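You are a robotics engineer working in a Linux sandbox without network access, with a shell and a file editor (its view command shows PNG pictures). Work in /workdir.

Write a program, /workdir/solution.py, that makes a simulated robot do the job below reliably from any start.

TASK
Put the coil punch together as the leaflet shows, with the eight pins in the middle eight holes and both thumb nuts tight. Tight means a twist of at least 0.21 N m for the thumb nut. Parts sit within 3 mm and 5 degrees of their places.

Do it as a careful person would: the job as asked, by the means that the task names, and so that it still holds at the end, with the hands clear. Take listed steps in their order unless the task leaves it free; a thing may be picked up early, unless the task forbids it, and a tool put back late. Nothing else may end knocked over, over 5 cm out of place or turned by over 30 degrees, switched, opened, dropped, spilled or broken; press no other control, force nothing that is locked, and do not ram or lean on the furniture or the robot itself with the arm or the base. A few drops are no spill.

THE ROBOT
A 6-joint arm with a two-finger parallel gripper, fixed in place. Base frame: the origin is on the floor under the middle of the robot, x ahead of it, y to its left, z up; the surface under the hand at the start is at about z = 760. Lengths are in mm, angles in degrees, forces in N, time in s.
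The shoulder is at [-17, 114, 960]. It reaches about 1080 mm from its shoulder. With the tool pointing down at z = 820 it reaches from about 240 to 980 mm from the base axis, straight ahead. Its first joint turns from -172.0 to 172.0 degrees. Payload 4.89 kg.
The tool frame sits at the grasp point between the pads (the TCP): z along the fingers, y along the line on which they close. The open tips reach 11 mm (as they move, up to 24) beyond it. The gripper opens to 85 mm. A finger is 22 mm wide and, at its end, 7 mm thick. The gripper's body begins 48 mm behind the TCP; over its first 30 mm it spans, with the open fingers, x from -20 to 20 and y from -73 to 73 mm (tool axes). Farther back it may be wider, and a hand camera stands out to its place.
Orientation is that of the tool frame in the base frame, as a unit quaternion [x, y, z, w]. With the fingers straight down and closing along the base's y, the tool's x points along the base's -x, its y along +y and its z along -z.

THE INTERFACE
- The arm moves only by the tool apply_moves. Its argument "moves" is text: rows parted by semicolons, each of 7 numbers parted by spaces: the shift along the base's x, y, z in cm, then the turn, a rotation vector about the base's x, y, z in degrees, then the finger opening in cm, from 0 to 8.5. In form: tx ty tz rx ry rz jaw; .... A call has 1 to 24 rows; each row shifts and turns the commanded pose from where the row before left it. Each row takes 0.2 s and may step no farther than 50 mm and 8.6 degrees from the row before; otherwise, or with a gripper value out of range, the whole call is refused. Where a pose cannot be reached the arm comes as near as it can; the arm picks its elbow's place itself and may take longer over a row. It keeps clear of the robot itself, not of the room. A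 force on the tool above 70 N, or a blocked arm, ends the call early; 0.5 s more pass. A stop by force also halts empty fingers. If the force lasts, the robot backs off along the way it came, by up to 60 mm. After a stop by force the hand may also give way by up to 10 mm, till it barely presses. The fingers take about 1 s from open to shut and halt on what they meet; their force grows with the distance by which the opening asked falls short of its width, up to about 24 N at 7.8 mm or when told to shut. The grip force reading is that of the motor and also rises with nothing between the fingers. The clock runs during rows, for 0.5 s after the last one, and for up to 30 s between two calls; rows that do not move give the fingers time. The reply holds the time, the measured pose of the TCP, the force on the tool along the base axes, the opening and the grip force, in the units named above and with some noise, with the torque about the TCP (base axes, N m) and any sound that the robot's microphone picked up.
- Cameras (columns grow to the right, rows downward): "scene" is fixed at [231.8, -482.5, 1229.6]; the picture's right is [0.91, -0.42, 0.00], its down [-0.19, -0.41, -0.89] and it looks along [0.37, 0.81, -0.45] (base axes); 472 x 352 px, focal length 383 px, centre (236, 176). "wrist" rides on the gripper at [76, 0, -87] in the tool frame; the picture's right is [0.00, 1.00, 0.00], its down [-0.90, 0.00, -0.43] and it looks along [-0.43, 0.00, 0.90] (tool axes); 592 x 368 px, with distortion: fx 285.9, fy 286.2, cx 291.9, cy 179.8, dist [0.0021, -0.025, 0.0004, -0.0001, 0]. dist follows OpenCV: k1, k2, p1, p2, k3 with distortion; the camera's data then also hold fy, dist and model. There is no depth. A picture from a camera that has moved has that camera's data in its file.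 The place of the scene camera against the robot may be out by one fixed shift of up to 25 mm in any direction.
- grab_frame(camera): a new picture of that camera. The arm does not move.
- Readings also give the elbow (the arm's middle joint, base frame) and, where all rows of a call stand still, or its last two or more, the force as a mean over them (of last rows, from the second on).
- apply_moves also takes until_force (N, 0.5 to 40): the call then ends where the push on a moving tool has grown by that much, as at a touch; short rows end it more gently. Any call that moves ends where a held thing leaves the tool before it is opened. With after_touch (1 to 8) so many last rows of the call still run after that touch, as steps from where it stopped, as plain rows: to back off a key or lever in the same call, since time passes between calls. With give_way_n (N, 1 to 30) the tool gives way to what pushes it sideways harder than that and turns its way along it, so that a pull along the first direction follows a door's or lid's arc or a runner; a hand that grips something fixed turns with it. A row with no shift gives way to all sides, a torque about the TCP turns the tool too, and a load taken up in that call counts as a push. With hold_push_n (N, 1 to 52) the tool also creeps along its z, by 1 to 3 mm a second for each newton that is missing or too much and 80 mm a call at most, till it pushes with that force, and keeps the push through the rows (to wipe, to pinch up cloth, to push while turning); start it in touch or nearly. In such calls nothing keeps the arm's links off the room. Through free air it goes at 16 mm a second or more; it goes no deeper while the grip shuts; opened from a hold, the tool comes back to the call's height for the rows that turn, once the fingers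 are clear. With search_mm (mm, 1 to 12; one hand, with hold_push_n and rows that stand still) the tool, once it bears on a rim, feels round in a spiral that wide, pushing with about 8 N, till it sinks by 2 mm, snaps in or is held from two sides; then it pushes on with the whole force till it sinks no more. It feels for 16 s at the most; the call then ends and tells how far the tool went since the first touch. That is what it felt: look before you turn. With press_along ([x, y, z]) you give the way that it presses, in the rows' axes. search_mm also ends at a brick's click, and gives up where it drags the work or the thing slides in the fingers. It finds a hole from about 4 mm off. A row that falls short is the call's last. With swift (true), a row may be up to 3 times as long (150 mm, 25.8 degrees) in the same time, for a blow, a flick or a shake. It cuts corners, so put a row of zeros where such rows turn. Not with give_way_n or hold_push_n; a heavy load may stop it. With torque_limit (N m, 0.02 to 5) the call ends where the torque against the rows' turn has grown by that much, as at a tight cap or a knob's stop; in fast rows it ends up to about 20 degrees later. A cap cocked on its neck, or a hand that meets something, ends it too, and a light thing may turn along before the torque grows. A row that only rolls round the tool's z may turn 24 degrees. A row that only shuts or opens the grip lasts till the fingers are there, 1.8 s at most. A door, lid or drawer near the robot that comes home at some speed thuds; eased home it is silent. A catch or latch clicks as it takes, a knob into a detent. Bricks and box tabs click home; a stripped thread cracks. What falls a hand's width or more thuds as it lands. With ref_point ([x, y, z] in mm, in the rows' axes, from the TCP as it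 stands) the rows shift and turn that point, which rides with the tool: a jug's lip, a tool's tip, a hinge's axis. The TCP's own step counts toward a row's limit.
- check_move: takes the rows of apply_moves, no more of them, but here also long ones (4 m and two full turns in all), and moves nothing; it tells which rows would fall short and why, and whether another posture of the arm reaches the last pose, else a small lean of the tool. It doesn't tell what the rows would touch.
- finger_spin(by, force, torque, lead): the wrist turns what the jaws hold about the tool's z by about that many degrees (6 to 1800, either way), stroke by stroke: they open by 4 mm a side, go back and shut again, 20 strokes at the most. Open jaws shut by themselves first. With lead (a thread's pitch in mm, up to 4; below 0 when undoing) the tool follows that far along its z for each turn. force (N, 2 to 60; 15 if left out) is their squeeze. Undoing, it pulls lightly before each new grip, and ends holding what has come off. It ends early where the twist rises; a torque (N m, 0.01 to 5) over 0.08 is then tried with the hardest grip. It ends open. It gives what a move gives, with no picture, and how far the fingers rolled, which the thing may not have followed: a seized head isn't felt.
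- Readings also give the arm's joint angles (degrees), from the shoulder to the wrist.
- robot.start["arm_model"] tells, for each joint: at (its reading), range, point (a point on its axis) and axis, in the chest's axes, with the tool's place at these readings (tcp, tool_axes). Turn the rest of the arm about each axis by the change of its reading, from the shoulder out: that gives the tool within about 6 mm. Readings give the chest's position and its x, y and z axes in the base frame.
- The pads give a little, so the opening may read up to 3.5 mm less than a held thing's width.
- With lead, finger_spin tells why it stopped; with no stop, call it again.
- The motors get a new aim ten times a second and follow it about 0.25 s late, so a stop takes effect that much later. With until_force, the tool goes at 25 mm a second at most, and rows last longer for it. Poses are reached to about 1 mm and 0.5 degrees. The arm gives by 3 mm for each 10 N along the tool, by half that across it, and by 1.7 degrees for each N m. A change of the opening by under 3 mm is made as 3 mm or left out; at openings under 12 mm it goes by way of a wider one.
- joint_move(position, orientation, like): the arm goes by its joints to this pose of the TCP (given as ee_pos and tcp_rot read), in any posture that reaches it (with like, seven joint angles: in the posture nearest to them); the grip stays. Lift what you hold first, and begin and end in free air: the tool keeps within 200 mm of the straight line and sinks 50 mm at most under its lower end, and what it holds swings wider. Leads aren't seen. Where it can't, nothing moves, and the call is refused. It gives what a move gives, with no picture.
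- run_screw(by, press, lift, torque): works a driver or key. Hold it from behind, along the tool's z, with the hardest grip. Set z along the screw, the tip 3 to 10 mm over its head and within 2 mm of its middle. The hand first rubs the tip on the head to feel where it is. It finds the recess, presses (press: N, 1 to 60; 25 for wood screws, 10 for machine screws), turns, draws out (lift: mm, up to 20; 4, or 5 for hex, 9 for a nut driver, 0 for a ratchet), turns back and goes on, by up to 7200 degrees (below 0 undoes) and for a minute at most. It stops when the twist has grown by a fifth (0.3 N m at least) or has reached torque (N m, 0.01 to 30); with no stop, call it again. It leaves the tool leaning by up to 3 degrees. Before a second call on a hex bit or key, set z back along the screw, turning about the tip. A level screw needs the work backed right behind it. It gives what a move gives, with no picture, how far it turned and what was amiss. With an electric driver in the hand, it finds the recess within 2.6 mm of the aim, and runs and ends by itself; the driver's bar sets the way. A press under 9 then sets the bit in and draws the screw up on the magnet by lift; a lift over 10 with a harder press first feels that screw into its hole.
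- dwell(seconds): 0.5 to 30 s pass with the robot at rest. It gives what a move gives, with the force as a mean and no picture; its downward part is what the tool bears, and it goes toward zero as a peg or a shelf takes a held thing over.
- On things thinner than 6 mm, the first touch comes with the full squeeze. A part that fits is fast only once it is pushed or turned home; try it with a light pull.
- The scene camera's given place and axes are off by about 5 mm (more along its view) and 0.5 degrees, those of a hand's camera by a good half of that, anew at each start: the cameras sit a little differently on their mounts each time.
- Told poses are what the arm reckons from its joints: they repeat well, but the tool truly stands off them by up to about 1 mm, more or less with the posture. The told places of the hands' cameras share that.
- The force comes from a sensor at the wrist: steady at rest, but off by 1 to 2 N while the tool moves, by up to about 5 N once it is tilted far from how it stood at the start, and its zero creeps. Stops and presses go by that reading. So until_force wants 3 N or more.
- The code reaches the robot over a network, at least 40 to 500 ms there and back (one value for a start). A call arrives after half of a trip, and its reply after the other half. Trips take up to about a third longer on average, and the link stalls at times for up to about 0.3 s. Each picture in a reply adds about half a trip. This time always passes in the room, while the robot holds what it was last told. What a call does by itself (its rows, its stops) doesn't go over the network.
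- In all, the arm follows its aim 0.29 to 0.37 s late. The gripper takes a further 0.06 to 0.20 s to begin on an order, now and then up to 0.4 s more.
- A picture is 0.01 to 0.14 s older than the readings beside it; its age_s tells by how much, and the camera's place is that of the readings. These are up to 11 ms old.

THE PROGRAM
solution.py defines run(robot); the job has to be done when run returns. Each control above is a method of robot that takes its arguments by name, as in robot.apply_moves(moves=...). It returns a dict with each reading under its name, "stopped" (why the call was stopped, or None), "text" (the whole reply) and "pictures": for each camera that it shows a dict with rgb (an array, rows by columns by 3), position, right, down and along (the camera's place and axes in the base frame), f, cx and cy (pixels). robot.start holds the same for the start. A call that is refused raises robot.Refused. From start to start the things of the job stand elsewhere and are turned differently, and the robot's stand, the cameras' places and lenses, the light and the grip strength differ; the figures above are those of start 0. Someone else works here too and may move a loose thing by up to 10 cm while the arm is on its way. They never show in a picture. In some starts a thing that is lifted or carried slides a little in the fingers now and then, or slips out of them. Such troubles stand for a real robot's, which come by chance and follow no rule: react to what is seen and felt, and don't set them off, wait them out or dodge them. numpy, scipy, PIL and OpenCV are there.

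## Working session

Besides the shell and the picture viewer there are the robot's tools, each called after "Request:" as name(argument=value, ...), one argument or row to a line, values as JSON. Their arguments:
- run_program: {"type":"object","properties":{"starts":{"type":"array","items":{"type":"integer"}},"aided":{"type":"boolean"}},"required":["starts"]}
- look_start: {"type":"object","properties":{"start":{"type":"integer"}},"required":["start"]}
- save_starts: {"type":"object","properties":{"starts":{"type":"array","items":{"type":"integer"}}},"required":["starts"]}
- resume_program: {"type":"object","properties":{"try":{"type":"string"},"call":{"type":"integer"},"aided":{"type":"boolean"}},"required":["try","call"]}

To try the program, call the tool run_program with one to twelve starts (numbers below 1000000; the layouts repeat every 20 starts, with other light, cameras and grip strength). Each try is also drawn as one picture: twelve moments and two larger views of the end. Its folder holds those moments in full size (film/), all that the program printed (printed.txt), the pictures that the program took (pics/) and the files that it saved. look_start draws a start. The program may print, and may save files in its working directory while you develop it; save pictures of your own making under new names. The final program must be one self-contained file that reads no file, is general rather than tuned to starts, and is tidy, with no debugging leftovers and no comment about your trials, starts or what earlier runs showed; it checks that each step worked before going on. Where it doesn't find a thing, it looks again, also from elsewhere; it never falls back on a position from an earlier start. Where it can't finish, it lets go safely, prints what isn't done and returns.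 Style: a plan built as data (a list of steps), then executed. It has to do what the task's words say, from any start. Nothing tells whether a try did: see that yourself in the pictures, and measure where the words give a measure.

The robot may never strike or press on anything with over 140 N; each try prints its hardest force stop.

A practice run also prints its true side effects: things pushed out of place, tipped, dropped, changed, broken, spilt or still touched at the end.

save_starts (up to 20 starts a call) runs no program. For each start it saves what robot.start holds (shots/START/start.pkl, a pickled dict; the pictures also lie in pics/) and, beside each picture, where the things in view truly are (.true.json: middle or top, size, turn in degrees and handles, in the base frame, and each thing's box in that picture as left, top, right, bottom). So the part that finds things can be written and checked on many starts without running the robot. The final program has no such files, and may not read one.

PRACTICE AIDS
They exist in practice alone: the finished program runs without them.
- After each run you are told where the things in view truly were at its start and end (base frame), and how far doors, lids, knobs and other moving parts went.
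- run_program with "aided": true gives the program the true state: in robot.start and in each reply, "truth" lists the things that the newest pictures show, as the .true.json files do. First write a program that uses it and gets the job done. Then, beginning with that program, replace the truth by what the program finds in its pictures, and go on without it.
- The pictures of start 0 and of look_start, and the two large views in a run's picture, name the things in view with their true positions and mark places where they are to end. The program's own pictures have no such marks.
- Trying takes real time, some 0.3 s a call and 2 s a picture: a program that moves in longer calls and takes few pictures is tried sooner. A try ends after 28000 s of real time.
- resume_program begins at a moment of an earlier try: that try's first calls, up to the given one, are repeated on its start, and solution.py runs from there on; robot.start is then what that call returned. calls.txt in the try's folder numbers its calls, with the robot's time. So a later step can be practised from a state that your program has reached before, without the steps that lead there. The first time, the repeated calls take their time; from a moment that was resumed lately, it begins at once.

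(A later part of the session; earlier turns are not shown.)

Request:
run_program(
  starts=[104,105,106,107,108,109,110,111,112,113],
)

```text
start 104: the program ran to its end; ended at 1432 s after 654 calls; force stops 0; side effects: none; picture: runs/055_start104/film.png
truly, at the start (base frame, mm): punch base middle [750.0, 301.0, 823.0], turned -94.0 degrees; chip tray middle [990.0, 11.0, 775.0], turned 83.0 degrees; paper stop middle [634.0, 178.0, 770.0], turned 16.0 degrees; stripper plate middle [625.0, 607.0, 777.0], turned -85.0 degrees; pin carrier middle [690.0, 612.0, 780.0], turned -85.0 degrees; pressure bar middle [755.0, 617.0, 784.0], turned -85.0 degrees; punch pin middle [741.0, 119.0, 790.0], turned -112.0 degrees; punch pin middle [730.0, 91.0, 790.0], turned -112.0 degrees; punch pin middle [719.0, 63.0, 790.0], turned -112.0 degrees; punch pin middle [708.0, 35.0, 790.0], turned -112.0 degrees; punch pin middle [775.0, 106.0, 790.0], turned -112.0 degrees; punch pin middle [764.0, 78.0, 790.0], turned -112.0 degrees; punch pin middle [753.0, 50.0, 790.0], turned -112.0 degrees; punch pin middle [741.0, 22.0, 790.0], turned -112.0 degrees; die spring middle [494.0, 102.0, 772.0], turned 171.0 degrees; die spring middle [561.0, 145.0, 772.0], turned 132.0 degrees
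truly, at the end (base frame, mm): punch base middle [750.0, 301.0, 823.0], turned -94.0 degrees; chip tray middle [724.0, 303.0, 783.0], turned -94.0 degrees; paper stop middle [723.0, 366.0, 810.0], turned 86.0 degrees; stripper plate middle [775.0, 299.0, 806.0], turned -94.0 degrees; pin carrier middle [776.0, 299.0, 840.0], turned -94.0 degrees; pressure bar middle [776.0, 299.0, 856.0], turned -94.0 degrees; die spring middle [768.0, 201.0, 821.0], turned 156.0 degrees; die spring middle [783.0, 397.0, 821.0], turned 167.0 degrees; thumb nut middle [783.0, 397.0, 874.0], turned -76.0 degrees; thumb nut middle [768.0, 201.0, 874.0], turned 142.0 degrees; pin block middle [741.0, 70.0, 774.0], turned -112.0 degrees; leaflet middle [1015.0, 417.0, 893.0], turned -97.0 degrees; purple notebook middle [831.0, -164.0, 771.0], turned -100.0 degrees; purple notebook middle [829.0, -176.0, 778.0], turned 80.0 degrees; purple notebook middle [829.0, -176.0, 764.0], turned 80.0 degrees
spring 1 on its post: the fingers did not get hold of the die spring
The coil punch is put together.

start 105: the program ran to its end; ended at 2791 s after 1559 calls; force stops 0; side effects: none; picture: runs/055_start105/film.png
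truly, at the start (base frame, mm): punch base middle [527.0, 352.0, 823.0], turned -99.0 degrees; chip tray middle [939.0, 66.0, 775.0], turned 11.0 degrees; paper stop middle [589.0, 71.0, 770.0], turned 10.0 degrees; stripper plate middle [569.0, 625.0, 777.0], turned -96.0 degrees; pin carrier middle [634.0, 619.0, 780.0], turned -96.0 degrees; pressure bar middle [699.0, 613.0, 784.0], turned -96.0 degrees; punch pin middle [735.0, 126.0, 790.0], turned -105.0 degrees; punch pin middle [728.0, 97.0, 790.0], turned -105.0 degrees; punch pin middle [720.0, 68.0, 790.0], turned -105.0 degrees; punch pin middle [713.0, 39.0, 790.0], turned -105.0 degrees; punch pin middle [770.0, 117.0, 790.0], turned -105.0 degrees; punch pin middle [763.0, 88.0, 790.0], turned -105.0 degrees; punch pin middle [755.0, 59.0, 790.0], turned -105.0 degrees; punch pin middle [747.0, 30.0, 790.0], turned -105.0 degrees; die spring middle [742.0, 300.0, 772.0], turned -96.0 degrees; die spring middle [694.0, 216.0, 772.0], turned -66.0 degrees
truly, at the end (base frame, mm): punch base middle [553.0, 338.0, 823.0], turned -114.0 degrees; chip tray middle [529.0, 349.0, 783.0], turned -114.0 degrees; paper stop middle [549.0, 409.0, 810.0], turned 66.0 degrees; stripper plate middle [576.0, 328.0, 806.0], turned -114.0 degrees; pin carrier middle [576.0, 328.0, 840.0], turned -114.0 degrees; pressure bar middle [699.0, 613.0, 784.0], turned -96.0 degrees; punch pin middle [678.0, 209.0, 786.0], turned 3.0 degrees; punch pin middle [563.0, 299.0, 831.0], turned -34.0 degrees; die spring middle [536.0, 239.0, 821.0], turned -62.0 degrees; thumb nut middle [650.0, 124.0, 767.0], turned 159.0 degrees; thumb nut middle [449.0, 38.0, 767.0], turned 165.0 degrees; bar rest middle [634.0, 619.0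, 767.0], turned -96.0 degrees; leaflet middle [953.0, 429.0, 893.0], turned -104.0 degrees
spring 1 on its post: the die spring has slipped out of the fingers
pin 5 in its hole: the punch pin has slipped out of the fingers
pin 5 in its hole: the punch pin is not to be found
pin 5 in its hole: the punch pin is not to be found
pin 5 in its hole: the punch pin is not to be found
pin 8 in its hole: the punch pin is not to be found
pin 8 in its hole: the punch pin is not to be found
pin 8 in its hole: the punch pin is not to be found
pin 8 in its hole: the arm stopped on its way (None)
pin 8 in its hole: the punch pin is not to be found
pin 8 in its hole: the punch pin is not to be found
pin 8 in its hole: the punch pin is not to be found
pin 8 in its hole: the punch pin is not to be found
pin 8 in its hole: the punch pin is not to be found
Not done: pin 8 in its hole; pressure bar on the posts; thumb nut 1 tight; thumb nut 2 tight

start 106: the program ran to its end; ended at 1462 s after 671 calls; force stops 0; side effects: none; picture: runs/055_start106/film.png
truly, at the start (base frame, mm): punch base middle [721.0, 270.0, 823.0], turned -85.0 degrees; chip tray middle [1043.0, 63.0, 775.0], turned 10.0 degrees; paper stop middle [665.0, -159.0, 770.0], turned 94.0 degrees; stripper plate middle [623.0, 588.0, 777.0], turned -91.0 degrees; pin carrier middle [688.0, 587.0, 780.0], turned -91.0 degrees; pressure bar middle [753.0, 587.0, 784.0], turned -91.0 degrees; punch pin middle [836.0, 129.0, 790.0], turned -92.0 degrees; punch pin middle [834.0, 99.0, 790.0], turned -92.0 degrees; punch pin middle [833.0, 69.0, 790.0], turned -92.0 degrees; punch pin middle [832.0, 39.0, 790.0], turned -92.0 degrees; punch pin middle [872.0, 128.0, 790.0], turned -92.0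 degrees; punch pin middle [870.0, 98.0, 790.0], turned -92.0 degrees; punch pin middle [869.0, 68.0, 790.0], turned -92.0 degrees; punch pin middle [868.0, 38.0, 790.0], turned -92.0 degrees; die spring middle [886.0, -66.0, 772.0], turned 131.0 degrees; die spring middle [871.0, 361.0, 772.0], turned -127.0 degrees
truly, at the end (base frame, mm): punch base middle [721.0, 270.0, 823.0], turned -85.0 degrees; chip tray middle [694.0, 268.0, 783.0], turned -86.0 degrees; paper stop middle [684.0, 330.0, 810.0], turned 95.0 degrees; stripper plate middle [746.0, 272.0, 806.0], turned -85.0 degrees; pin carrier middle [746.0, 273.0, 840.0], turned -85.0 degrees; pressure bar middle [746.0, 272.0, 856.0], turned -85.0 degrees; die spring middle [754.0, 174.0, 821.0], turned 153.0 degrees; thumb nut middle [737.0, 370.0, 874.0], turned -59.0 degrees; thumb nut middle [754.0, 175.0, 874.0], turned 107.0 degrees; pin block middle [852.0, 83.0, 774.0], turned -92.0 degrees; leaflet middle [1035.0, 401.0, 893.0], turned -86.0 degrees; purple notebook middle [881.0, -164.0, 771.0], turned -100.0 degrees; purple notebook middle [879.0, -176.0, 778.0], turned 80.0 degrees; purple notebook middle [879.0, -176.0, 764.0], turned 80.0 degrees
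The coil punch is put together.

start 107: the program ran to its end; ended at 1758 s after 791 calls; force stops 0; side effects: none; picture: runs/055_start107/film.png
truly, at the start (base frame, mm): punch base middle [424.0, 305.0, 823.0], turned -66.0 degrees; chip tray middle [674.0, 231.0, 775.0], turned 168.0 degrees; paper stop middle [598.0, -258.0, 770.0], turned -61.0 degrees; stripper plate middle [593.0, 543.0, 777.0], turned -81.0 degrees; pin carrier middle [657.0, 553.0, 780.0], turned -81.0 degrees; pressure bar middle [721.0, 563.0, 784.0], turned -81.0 degrees; punch pin middle [626.0, 23.0, 790.0], turned -81.0 degrees; punch pin middle [631.0, -7.0, 790.0], turned -81.0 degrees; punch pin middle [636.0, -37.0, 790.0], turned -81.0 degrees; punch pin middle [640.0, -66.0, 790.0], turned -81.0 degrees; punch pin middle [661.0, 28.0, 790.0], turned -81.0 degrees; punch pin middle [666.0, -1.0, 790.0], turned -81.0 degrees; punch pin middle [671.0, -31.0, 790.0], turned -81.0 degrees; punch pin middle [676.0, -60.0, 790.0], turned -81.0 degrees; die spring middle [733.0, 6.0, 772.0], turned -172.0 degrees; die spring middle [549.0, 63.0, 772.0], turned 125.0 degrees
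truly, at the end (base frame, mm): punch base middle [493.0, 287.0, 823.0], turned -40.0 degrees; chip tray middle [476.0, 268.0, 783.0], turned -40.0 degrees; paper stop middle [424.0, 303.0, 810.0], turned -40.0 degrees; stripper plate middle [509.0, 306.0, 806.0], turned -40.0 degrees; pin carrier middle [509.0, 306.0, 840.0], turned -40.0 degrees; pressure bar middle [509.0, 306.0, 856.0], turned 140.0 degrees; die spring middle [584.0, 244.0, 821.0], turned -172.0 degrees; die spring middle [434.0, 370.0, 821.0], turned 164.0 degrees; thumb nut middle [434.0, 369.0, 874.0], turned -22.0 degrees; thumb nut middle [584.0, 244.0, 874.0], turned -170.0 degrees; pin block middle [651.0, -19.0, 774.0], turned -81.0 degrees; leaflet middle [934.0, 250.0, 893.0], turned -92.0 degrees; bar rest middle [657.0, 553.0, 767.0], turned -81.0 degrees
The coil punch is put together.

start 108: the program ran to its end; ended at 1496 s after 663 calls; force stops 0; side effects: none; picture: runs/055_start108/film.png
truly, at the start (base frame, mm): punch base middle [732.0, 236.0, 823.0], turned -91.0 degrees; chip tray middle [850.0, -36.0, 775.0], turned -113.0 degrees; paper stop middle [587.0, 122.0, 770.0], turned -33.0 degrees; stripper plate middle [632.0, 549.0, 777.0], turned -91.0 degrees; pin carrier middle [697.0, 549.0, 780.0], turned -91.0 degrees; pressure bar middle [817.0, 510.0, 770.0], turned -89.0 degrees; punch pin middle [685.0, 65.0, 790.0], turned -96.0 degrees; punch pin middle [682.0, 35.0, 790.0], turned -96.0 degrees; punch pin middle [678.0, 5.0, 790.0], turned -96.0 degrees; punch pin middle [675.0, -24.0, 790.0], turned -96.0 degrees; punch pin middle [721.0, 61.0, 790.0], turned -96.0 degrees; punch pin middle [717.0, 31.0, 790.0], turned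 -96.0 degrees; punch pin middle [714.0, 1.0, 790.0], turned -96.0 degrees; punch pin middle [711.0, -28.0, 790.0], turned -96.0 degrees; die spring middle [572.0, 340.0, 772.0], turned -166.0 degrees; die spring middle [627.0, -73.0, 772.0], turned -139.0 degrees
truly, at the end (base frame, mm): punch base middle [732.0, 236.0, 823.0], turned -91.0 degrees; chip tray middle [706.0, 236.0, 783.0], turned -91.0 degrees; paper stop middle [701.0, 299.0, 810.0], turned -91.0 degrees; stripper plate middle [757.0, 236.0, 806.0], turned -91.0 degrees; pin carrier middle [756.0, 236.0, 840.0], turned -91.0 degrees; pressure bar middle [756.0, 235.0, 856.0], turned -91.0 degrees; die spring middle [754.0, 137.0, 821.0], turned -169.0 degrees; thumb nut middle [759.0, 333.0, 874.0], turned -88.0 degrees; thumb nut middle [755.0, 137.0, 874.0], turned 88.0 degrees; pin block middle [698.0, 18.0, 774.0], turned -96.0 degrees; leaflet middle [967.0, 348.0, 893.0], turned -86.0 degrees; purple notebook middle [781.0, -214.0, 771.0], turned -100.0 degrees; purple notebook middle [779.0, -226.0, 778.0], turned 80.0 degrees; purple notebook middle [779.0, -226.0, 764.0], turned 80.0 degrees
The coil punch is put together.

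start 109: the program ran to its end; ended at 1596 s after 760 calls; force stops 0; side effects: none; picture: runs/055_start109/film.png
truly, at the start (base frame, mm): punch base middle [756.0, 185.0, 823.0], turned -116.0 degrees; chip tray middle [1021.0, -74.0, 775.0], turned 121.0 degrees; paper stop middle [559.0, -21.0, 770.0], turned 73.0 degrees; stripper plate middle [689.0, 460.0, 777.0], turned -61.0 degrees; pin carrier middle [746.0, 491.0, 780.0], turned -61.0 degrees; pressure bar middle [913.0, 520.0, 770.0], turned -84.0 degrees; punch pin middle [809.0, -34.0, 790.0], turned -80.0 degrees; punch pin middle [814.0, -64.0, 790.0], turned -80.0 degrees; punch pin middle [819.0, -94.0, 790.0], turned -80.0 degrees; punch pin middle [824.0, -123.0, 790.0], turned -80.0 degrees; punch pin middle [844.0, -28.0, 790.0], turned -80.0 degrees; punch pin middle [849.0, -58.0, 790.0], turned -80.0 degrees; punch pin middle [855.0, -87.0, 790.0], turned -80.0 degrees; punch pin middle [860.0, -117.0, 790.0], turned -80.0 degrees; die spring middle [759.0, -261.0, 772.0], turned 2.0 degrees; die spring middle [693.0, 0.0, 772.0], turned -118.0 degrees
truly, at the end (base frame, mm): punch base middle [756.0, 185.0, 823.0], turned -116.0 degrees; chip tray middle [733.0, 196.0, 783.0], turned -116.0 degrees; paper stop middle [754.0, 255.0, 810.0], turned 64.0 degrees; stripper plate middle [779.0, 174.0, 806.0], turned -116.0 degrees; pin carrier middle [779.0, 175.0, 840.0], turned -115.0 degrees; pressure bar middle [779.0, 174.0, 856.0], turned -115.0 degrees; die spring middle [737.0, 86.0, 821.0], turned 6.0 degrees; thumb nut middle [821.0, 262.0, 874.0], turned -55.0 degrees; thumb nut middle [737.0, 86.0, 874.0], turned -72.0 degrees; pin block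 middle [834.0, -76.0, 774.0], turned -80.0 degrees; leaflet middle [1078.0, 281.0, 893.0], turned -93.0 degrees; purple notebook middle [881.0, -264.0, 771.0], turned -100.0 degrees; purple notebook middle [879.0, -276.0, 778.0], turned 80.0 degrees; purple notebook middle [879.0, -276.0, 764.0], turned 80.0 degrees
stripper plate on the posts: the stripper plate sticks on its way down
pin 1 in its hole: the punch pin sticks on its way down
pin 1 in its hole: the punch pin sticks on its way down
The coil punch is put together.

start 110: the program ran to its end; ended at 1580 s after 761 calls; force stops 0; side effects: none; picture: runs/055_start110/film.png
truly, at the start (base frame, mm): punch base middle [683.0, 216.0, 823.0], turned -177.0 degrees; chip tray middle [1049.0, -93.0, 775.0], turned -162.0 degrees; paper stop middle [871.0, 66.0, 770.0], turned -6.0 degrees; stripper plate middle [741.0, 424.0, 777.0], turned -63.0 degrees; pin carrier middle [798.0, 454.0, 780.0], turned -63.0 degrees; pressure bar middle [856.0, 483.0, 784.0], turned -63.0 degrees; punch pin middle [695.0, 72.0, 790.0], turned -62.0 degrees; punch pin middle [709.0, 46.0, 790.0], turned -62.0 degrees; punch pin middle [723.0, 19.0, 790.0], turned -62.0 degrees; punch pin middle [738.0, -7.0, 790.0], turned -62.0 degrees; punch pin middle [727.0, 89.0, 790.0], turned -62.0 degrees; punch pin middle [741.0, 63.0, 790.0], turned -62.0 degrees; punch pin middle [755.0, 36.0, 790.0], turned -62.0 degrees; punch pin middle [769.0, 10.0, 790.0], turned -62.0 degrees; die spring middle [592.0, 335.0, 772.0], turned 96.0 degrees; die spring middle [775.0, -85.0, 772.0], turned 172.0 degrees
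truly, at the end (base frame, mm): punch base middle [637.0, 194.0, 823.0], turned -172.0 degrees; chip tray middle [633.0, 220.0, 783.0], turned -172.0 degrees; paper stop middle [695.0, 234.0, 810.0], turned 7.0 degrees; stripper plate middle [640.0, 170.0, 806.0], turned -172.0 degrees; pin carrier middle [640.0, 170.0, 840.0], turned -172.0 degrees; pressure bar middle [640.0, 170.0, 856.0], turned 7.0 degrees; punch pin middle [671.0, 174.0, 830.0], turned 7.0 degrees; punch pin middle [659.0, 172.0, 830.0], turned -33.0 degrees; punch pin middle [634.0, 170.0, 830.0], turned -33.0 degrees; punch pin middle [608.0, 166.0, 830.0], turned -53.0 degrees; punch pin middle [684.0, 176.0, 830.0], turned 48.0 degrees; punch pin middle [646.0, 171.0, 830.0], turned 7.0 degrees; punch pin middle [621.0, 168.0, 830.0], turned 8.0 degrees; punch pin middle [596.0, 165.0, 830.0], turned -53.0 degrees; die spring middle [543.0, 157.0, 821.0], turned 10.0 degrees; die spring middle [738.0, 182.0, 821.0], turned 64.0 degrees
stripper plate on the posts: the stripper plate has slipped out of the fingers
spring 1 on its post: the die spring has slipped out of the fingers
The coil punch is put together.

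start 111: the program ran to its end; ended at 1621 s after 729 calls; force stops 0; side effects: none; picture: runs/055_start111/film.png
truly, at the start (base frame, mm): punch base middle [652.0, -213.0, 823.0], turned 2.0 degrees; chip tray middle [815.0, -471.0, 775.0], turned 63.0 degrees; paper stop middle [441.0, -584.0, 770.0], turned 149.0 degrees; stripper plate middle [605.0, 71.0, 777.0], turned -88.0 degrees; pin carrier middle [670.0, 73.0, 780.0], turned -88.0 degrees; pressure bar middle [510.0, 11.0, 770.0], turned -106.0 degrees; punch pin middle [642.0, -386.0, 790.0], turned -104.0 degrees; punch pin middle [635.0, -415.0, 790.0], turned -104.0 degrees; punch pin middle [628.0, -444.0, 790.0], turned -104.0 degrees; punch pin middle [621.0, -473.0, 790.0], turned -104.0 degrees; punch pin middle [677.0, -394.0, 790.0], turned -104.0 degrees; punch pin middle [670.0, -424.0, 790.0], turned -104.0 degrees; punch pin middle [663.0, -453.0, 790.0], turned -104.0 degrees; punch pin middle [656.0, -482.0, 790.0], turned -104.0 degrees; die spring middle [502.0, -400.0, 772.0], turned -142.0 degrees; die spring middle [537.0, -538.0, 772.0], turned 13.0 degrees
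truly, at the end (base frame, mm): punch base middle [532.0, -207.0, 823.0], turned -8.0 degrees; chip tray middle [528.0, -233.0, 783.0], turned -8.0 degrees; paper stop middle [466.0, -229.0, 810.0], turned 172.0 degrees; stripper plate middle [535.0, -183.0, 806.0], turned -8.0 degrees; pin carrier middle [535.0, -182.0, 840.0], turned -8.0 degrees; pressure bar middle [536.0, -182.0, 856.0], turned 172.0 degrees; die spring middle [439.0, -168.0, 821.0], turned -130.0 degrees; die spring middle [633.0, -195.0, 821.0], turned 45.0 degrees; thumb nut middle [438.0, -169.0, 874.0], turned -93.0 degrees; thumb nut middle [632.0, -195.0, 874.0], turned 59.0 degrees; pin block middle [649.0, -434.0, 774.0], turned -104.0 degrees; leaflet middle [922.0, -139.0, 893.0], turned -93.0 degrees; bar rest middle [670.0, 73.0, 767.0], turned -88.0 degrees
The coil punch is put together.

start 112: the program ran to its end; ended at 1615 s after 825 calls; force stops 0; side effects: none; picture: runs/055_start112/film.png
truly, at the start (base frame, mm): punch base middle [761.0, 114.0, 823.0], turned -95.0 degrees; chip tray middle [860.0, -147.0, 775.0], turned -6.0 degrees; paper stop middle [623.0, 78.0, 770.0], turned 27.0 degrees; stripper plate middle [648.0, 440.0, 777.0], turned -87.0 degrees; pin carrier middle [713.0, 443.0, 780.0], turned -87.0 degrees; pressure bar middle [498.0, 402.0, 770.0], turned 63.0 degrees; punch pin middle [668.0, -58.0, 790.0], turned -91.0 degrees; punch pin middle [667.0, -88.0, 790.0], turned -91.0 degrees; punch pin middle [666.0, -118.0, 790.0], turned -91.0 degrees; punch pin middle [666.0, -148.0, 790.0], turned -91.0 degrees; punch pin middle [704.0, -59.0, 790.0], turned -91.0 degrees; punch pin middle [703.0, -89.0, 790.0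], turned -91.0 degrees; punch pin middle [702.0, -119.0, 790.0], turned -91.0 degrees; punch pin middle [702.0, -149.0, 790.0], turned -91.0 degrees; die spring middle [622.0, -216.0, 772.0], turned -14.0 degrees; die spring middle [583.0, 195.0, 772.0], turned 76.0 degrees
truly, at the end (base frame, mm): punch base middle [761.0, 114.0, 823.0], turned -95.0 degrees; chip tray middle [735.0, 118.0, 783.0], turned -95.0 degrees; paper stop middle [735.0, 179.0, 810.0], turned 85.0 degrees; stripper plate middle [786.0, 112.0, 806.0], turned -95.0 degrees; pin carrier middle [786.0, 112.0, 840.0], turned -95.0 degrees; pressure bar middle [786.0, 112.0, 856.0], turned 85.0 degrees; punch pin middle [787.0, 119.0, 830.0], turned 85.0 degrees; punch pin middle [784.0, 94.0, 830.0], turned 85.0 degrees; punch pin middle [783.0, 68.0, 830.0], turned 25.0 degrees; punch pin middle [787.0, 131.0, 830.0], turned 125.0 degrees; punch pin middle [783.0, 80.0, 830.0], turned 5.0 degrees; die spring middle [779.0, 14.0, 821.0], turned 52.0 degrees; die spring middle [795.0, 210.0, 821.0], turned 91.0 degrees; thumb nut middle [795.0, 209.0, 874.0], turned -77.0 degrees; thumb nut middle [777.0, 14.0, 874.0], turned -80.0 degrees; pin block middle [685.0, -103.0, 774.0], turned -91.0 degrees
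pressure bar on the posts: the pressure bar does not go on
The coil punch is put together.

start 113: the program ran to its end; ended at 1427 s after 651 calls; force stops 0; side effects: none; picture: runs/055_start113/film.png
truly, at the start (base frame, mm): punch base middle [756.0, 210.0, 823.0], turned -89.0 degrees; chip tray middle [969.0, -19.0, 775.0], turned 73.0 degrees; paper stop middle [577.0, 186.0, 770.0], turned -7.0 degrees; stripper plate middle [613.0, 490.0, 777.0], turned -56.0 degrees; pin carrier middle [667.0, 526.0, 780.0], turned -56.0 degrees; pressure bar middle [721.0, 563.0, 784.0], turned -56.0 degrees; punch pin middle [741.0, 13.0, 790.0], turned -106.0 degrees; punch pin middle [733.0, -16.0, 790.0], turned -106.0 degrees; punch pin middle [724.0, -45.0, 790.0], turned -106.0 degrees; punch pin middle [716.0, -74.0, 790.0], turned -106.0 degrees; punch pin middle [775.0, 3.0, 790.0], turned -106.0 degrees; punch pin middle [767.0, -26.0, 790.0], turned -106.0 degrees; punch pin middle [759.0, -55.0, 790.0], turned -106.0 degrees; punch pin middle [750.0, -84.0, 790.0], turned -106.0 degrees; die spring middle [877.0, 232.0, 772.0], turned -75.0 degrees; die spring middle [659.0, 170.0, 772.0], turned 124.0 degrees
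truly, at the end (base frame, mm): punch base middle [756.0, 210.0, 823.0], turned -89.0 degrees; chip tray middle [730.0, 210.0, 783.0], turned -89.0 degrees; paper stop middle [723.0, 271.0, 810.0], turned -89.0 degrees; stripper plate middle [781.0, 210.0, 806.0], turned -89.0 degrees; pin carrier middle [781.0, 210.0, 840.0], turned -89.0 degrees; pressure bar middle [781.0, 209.0, 856.0], turned -89.0 degrees; die spring middle [782.0, 111.0, 821.0], turned 110.0 degrees; thumb nut middle [779.0, 308.0, 874.0], turned -83.0 degrees; thumb nut middle [783.0, 112.0, 874.0], turned -106.0 degrees; pin block middle [746.0, -35.0, 774.0], turned -106.0 degrees; leaflet middle [1030.0, 331.0, 893.0], turned -88.0 degrees; purple notebook middle [831.0, -214.0, 771.0], turned -100.0 degrees; purple notebook middle [829.0, -226.0, 778.0], turned 80.0 degrees; purple notebook middle [829.0, -226.0, 764.0], turned 80.0 degrees
The coil punch is put together.
```

```bash
cd /workdir && cat ev lg; ./lg 055_start105 | grep -n "== \|TROUBLE\|HUNT\|SOUND" | cut -c1-230 | sed -n 20,140p
```

```text
#!/bin/sh
# events of interest in runs
for d in /workdir/runs/$1*/; do echo "## $(basename $d)"; sed 's/^[^[]*\[/[/; s/  */ /g; s/\[ /[/g; s/ \]/]/g; s/.until_force.: //; s/.hold_push_n.: 8, .search_mm.: 2/SEARCH/' $d/log.txt | awk '/\] ==/{s=$3} /TROUBLE|SEARCH|SOUND|check|Error|move (9|14) \{[45]\} STOP/{print "s" s, $0}' | cut -c1-${2:-150} | uniq -f2 | head -${3:-12}; done
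#!/bin/sh
grep -v '\] view\|move 0 {} OK' /workdir/runs/$1*/log.txt | sed 's/^[^[]*\[/[/; s/  */ /g; s/\[ /[/g; s/ \]/]/g; s/.until_force.: //' | cut -c1-200
205:[457] HUNT punch pin [66, 67, 68] [473. 297. 820.] t160 y136 0.54/168|[677. 206. 794.] t15 y88 0.46/192
206:[467] HUNT punch pin [69, 70, 71] [523. 297. 844.] t45 y-150 0.39/192|[517. 260. 826.] t44 y115 0.38/176|[474. 294. 816.] t152 y140 0.38/164
207:[477] HUNT punch pin [72, 73, 74] [677. 201. 791.] t30 y85 0.42/192
208:[517] HUNT punch pin [75, 76, 77, 78, 79, 80, 81, 82, 83, 84, 85, 86, 87, 88, 89, 90, 91, 92, 93, 94] [695. 718. 775.] t32 y-134 0.68/220
209:[526] HUNT punch pin [95, 96, 97] [692. 715. 785.] t133 y54 0.46/128
210:[526] TROUBLE the punch pin is not to be found
217:[557] HUNT punch pin [104, 105, 106] [472. 298. 815.] t161 y134 0.47/180|[674. 210. 818.] t168 y-18 0.43/192
218:[567] HUNT punch pin [107, 108, 109] [524. 296. 844.] t45 y-150 0.37/192|[495. 267. 868.] t139 y-53 0.36/192
219:[577] HUNT punch pin [110, 111, 112] [677. 202. 792.] t28 y89 0.43/192
220:[617] HUNT punch pin [113, 114, 115, 116, 117, 118, 119, 120, 121, 122, 123, 124, 125, 126, 127, 128, 129, 130, 131, 132] [694. 716. 781.] t136 y45 0.62/212
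221:[626] HUNT punch pin [133, 134, 135] [694. 717. 782.] t138 y53 0.42/146
222:[626] TROUBLE the punch pin is not to be found
229:[657] HUNT punch pin [142, 143, 144] [481. 295. 819.] t143 y148 0.47/168|[677. 208. 820.] t176 y-87 0.42/192
230:[667] HUNT punch pin [145, 146, 147] [524. 260. 817.] t70 y-123 0.43/128|[524. 294. 843.] t45 y-145 0.40/192
231:[677] HUNT punch pin [148, 149, 150] [676. 216. 818.] t154 y-54 0.36/192
232:[717] HUNT punch pin [151, 152, 153, 154, 155, 156, 157, 158, 159, 160, 161, 162, 163, 164, 165, 166, 167, 168, 169, 170] [693. 716. 781.] t135 y43 0.62/232
233:[726] HUNT punch pin [171, 172, 173] [694. 725. 783.] t155 y-1 0.51/146
234:[726] TROUBLE the punch pin is not to be found
241:[757] HUNT punch pin [180, 181, 182] [674. 213. 818.] t165 y-47 0.45/192|[471. 296. 816.] t161 y141 0.44/192
242:[767] HUNT punch pin [183, 184, 185] [674. 217. 822.] t152 y-61 0.40/192
243:[777] HUNT punch pin [186, 187, 188] [499. 261. 861.] t40 y126 0.38/192|[523. 296. 845.] t45 y-149 0.37/192
244:[817] HUNT punch pin [189, 190, 191, 192, 193, 194, 195, 196, 197, 198, 199, 200, 201, 202, 203, 204, 205, 206, 207, 208] [693. 716. 780.] t135 y46 0.62/232
245:[826] HUNT punch pin [209, 210, 211] [692. 694. 780.] t146 y38 0.63/160
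246:[826] == 11 pin 5 in its hole t=1491 cpu=178
260:[853] == 12 pin 6 in its hole t=1539 cpu=179
274:[879] == 13 pin 7 in its hole t=1585 cpu=180
288:[906] == 14 pin 8 in its hole t=1628 cpu=181
301:[943] HUNT punch pin [227, 228, 229] 
302:[983] HUNT punch pin [230, 231, 232, 233, 234, 235, 236, 237, 238, 239, 240, 241, 242, 243, 244, 245, 246, 247, 248, 249] [697. 722. 775.] t47 y-128 0.59/228
303:[992] HUNT punch pin [250, 251, 252] 
304:[992] TROUBLE the punch pin is not to be found
314:[1023] HUNT punch pin [259, 260, 261] 
315:[1063] HUNT punch pin [262, 263, 264, 265, 266, 267, 268, 269, 270, 271, 272, 273, 274, 275, 276, 277, 278, 279, 280, 281] 
316:[1063] TROUBLE the punch pin is not to be found
326:[1094] HUNT punch pin [288, 289, 290] 
327:[1134] HUNT punch pin [291, 292, 293, 294, 295, 296, 297, 298, 299, 300, 301, 302, 303, 304, 305, 306, 307, 308, 309, 310] 
328:[1134] TROUBLE the punch pin is not to be found
339:[1158] TROUBLE the arm stopped on its way (None)
349:[1189] HUNT punch pin [323, 324, 325] 
350:[1229] HUNT punch pin [326, 327, 328, 329, 330, 331, 332, 333, 334, 335, 336, 337, 338, 339, 340, 341, 342, 343, 344, 345] [700. 722. 772.] t130 y40 0.84/72
351:[1238] HUNT punch pin [346, 347, 348] 
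352:[1238] TROUBLE the punch pin is not to be found
362:[1269] HUNT punch pin [355, 356, 357] 
363:[1309] HUNT punch pin [358, 359, 360, 361, 362, 363, 364, 365, 366, 367, 368, 369, 370, 371, 372, 373, 374, 375, 376, 377] [696. 720. 775.] t43 y-134 0.70/202
364:[1318] HUNT punch pin [378, 379, 380] [690. 713. 787.] t133 y51 0.47/118
365:[1318] TROUBLE the punch pin is not to be found
375:[1349] HUNT punch pin [387, 388, 389] 
376:[1389] HUNT punch pin [390, 391, 392, 393, 394, 395, 396, 397, 398, 399, 400, 401, 402, 403, 404, 405, 406, 407, 408, 409] [695. 718. 777.] t43 y-134 0.67/216
377:[1398] HUNT punch pin [410, 411, 412] [697. 725. 776.] t43 y-127 0.38/156
378:[1398] TROUBLE the punch pin is not to be found
388:[1429] HUNT punch pin [419, 420, 421] 
390:[1469] HUNT punch pin [422, 423, 424, 425, 426, 427, 428, 429, 430, 431, 432, 433, 434, 435, 436, 437, 438, 439, 440, 441] [694. 717. 777.] t37 y-145 0.64/210
391:[1478] HUNT punch pin [442, 443, 444] 
392:[1478] TROUBLE the punch pin is not to be found
402:[1509] HUNT punch pin [451, 452, 453] 
403:[1549] HUNT punch pin [454, 455, 456, 457, 458, 459, 460, 461, 462, 463, 464, 465, 466, 467, 468, 469, 470, 471, 472, 473] [696. 719. 775.] t136 y47 0.69/208
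404:[1558] HUNT punch pin [474, 475, 476] 
405:[1558] TROUBLE the punch pin is not to be found
```

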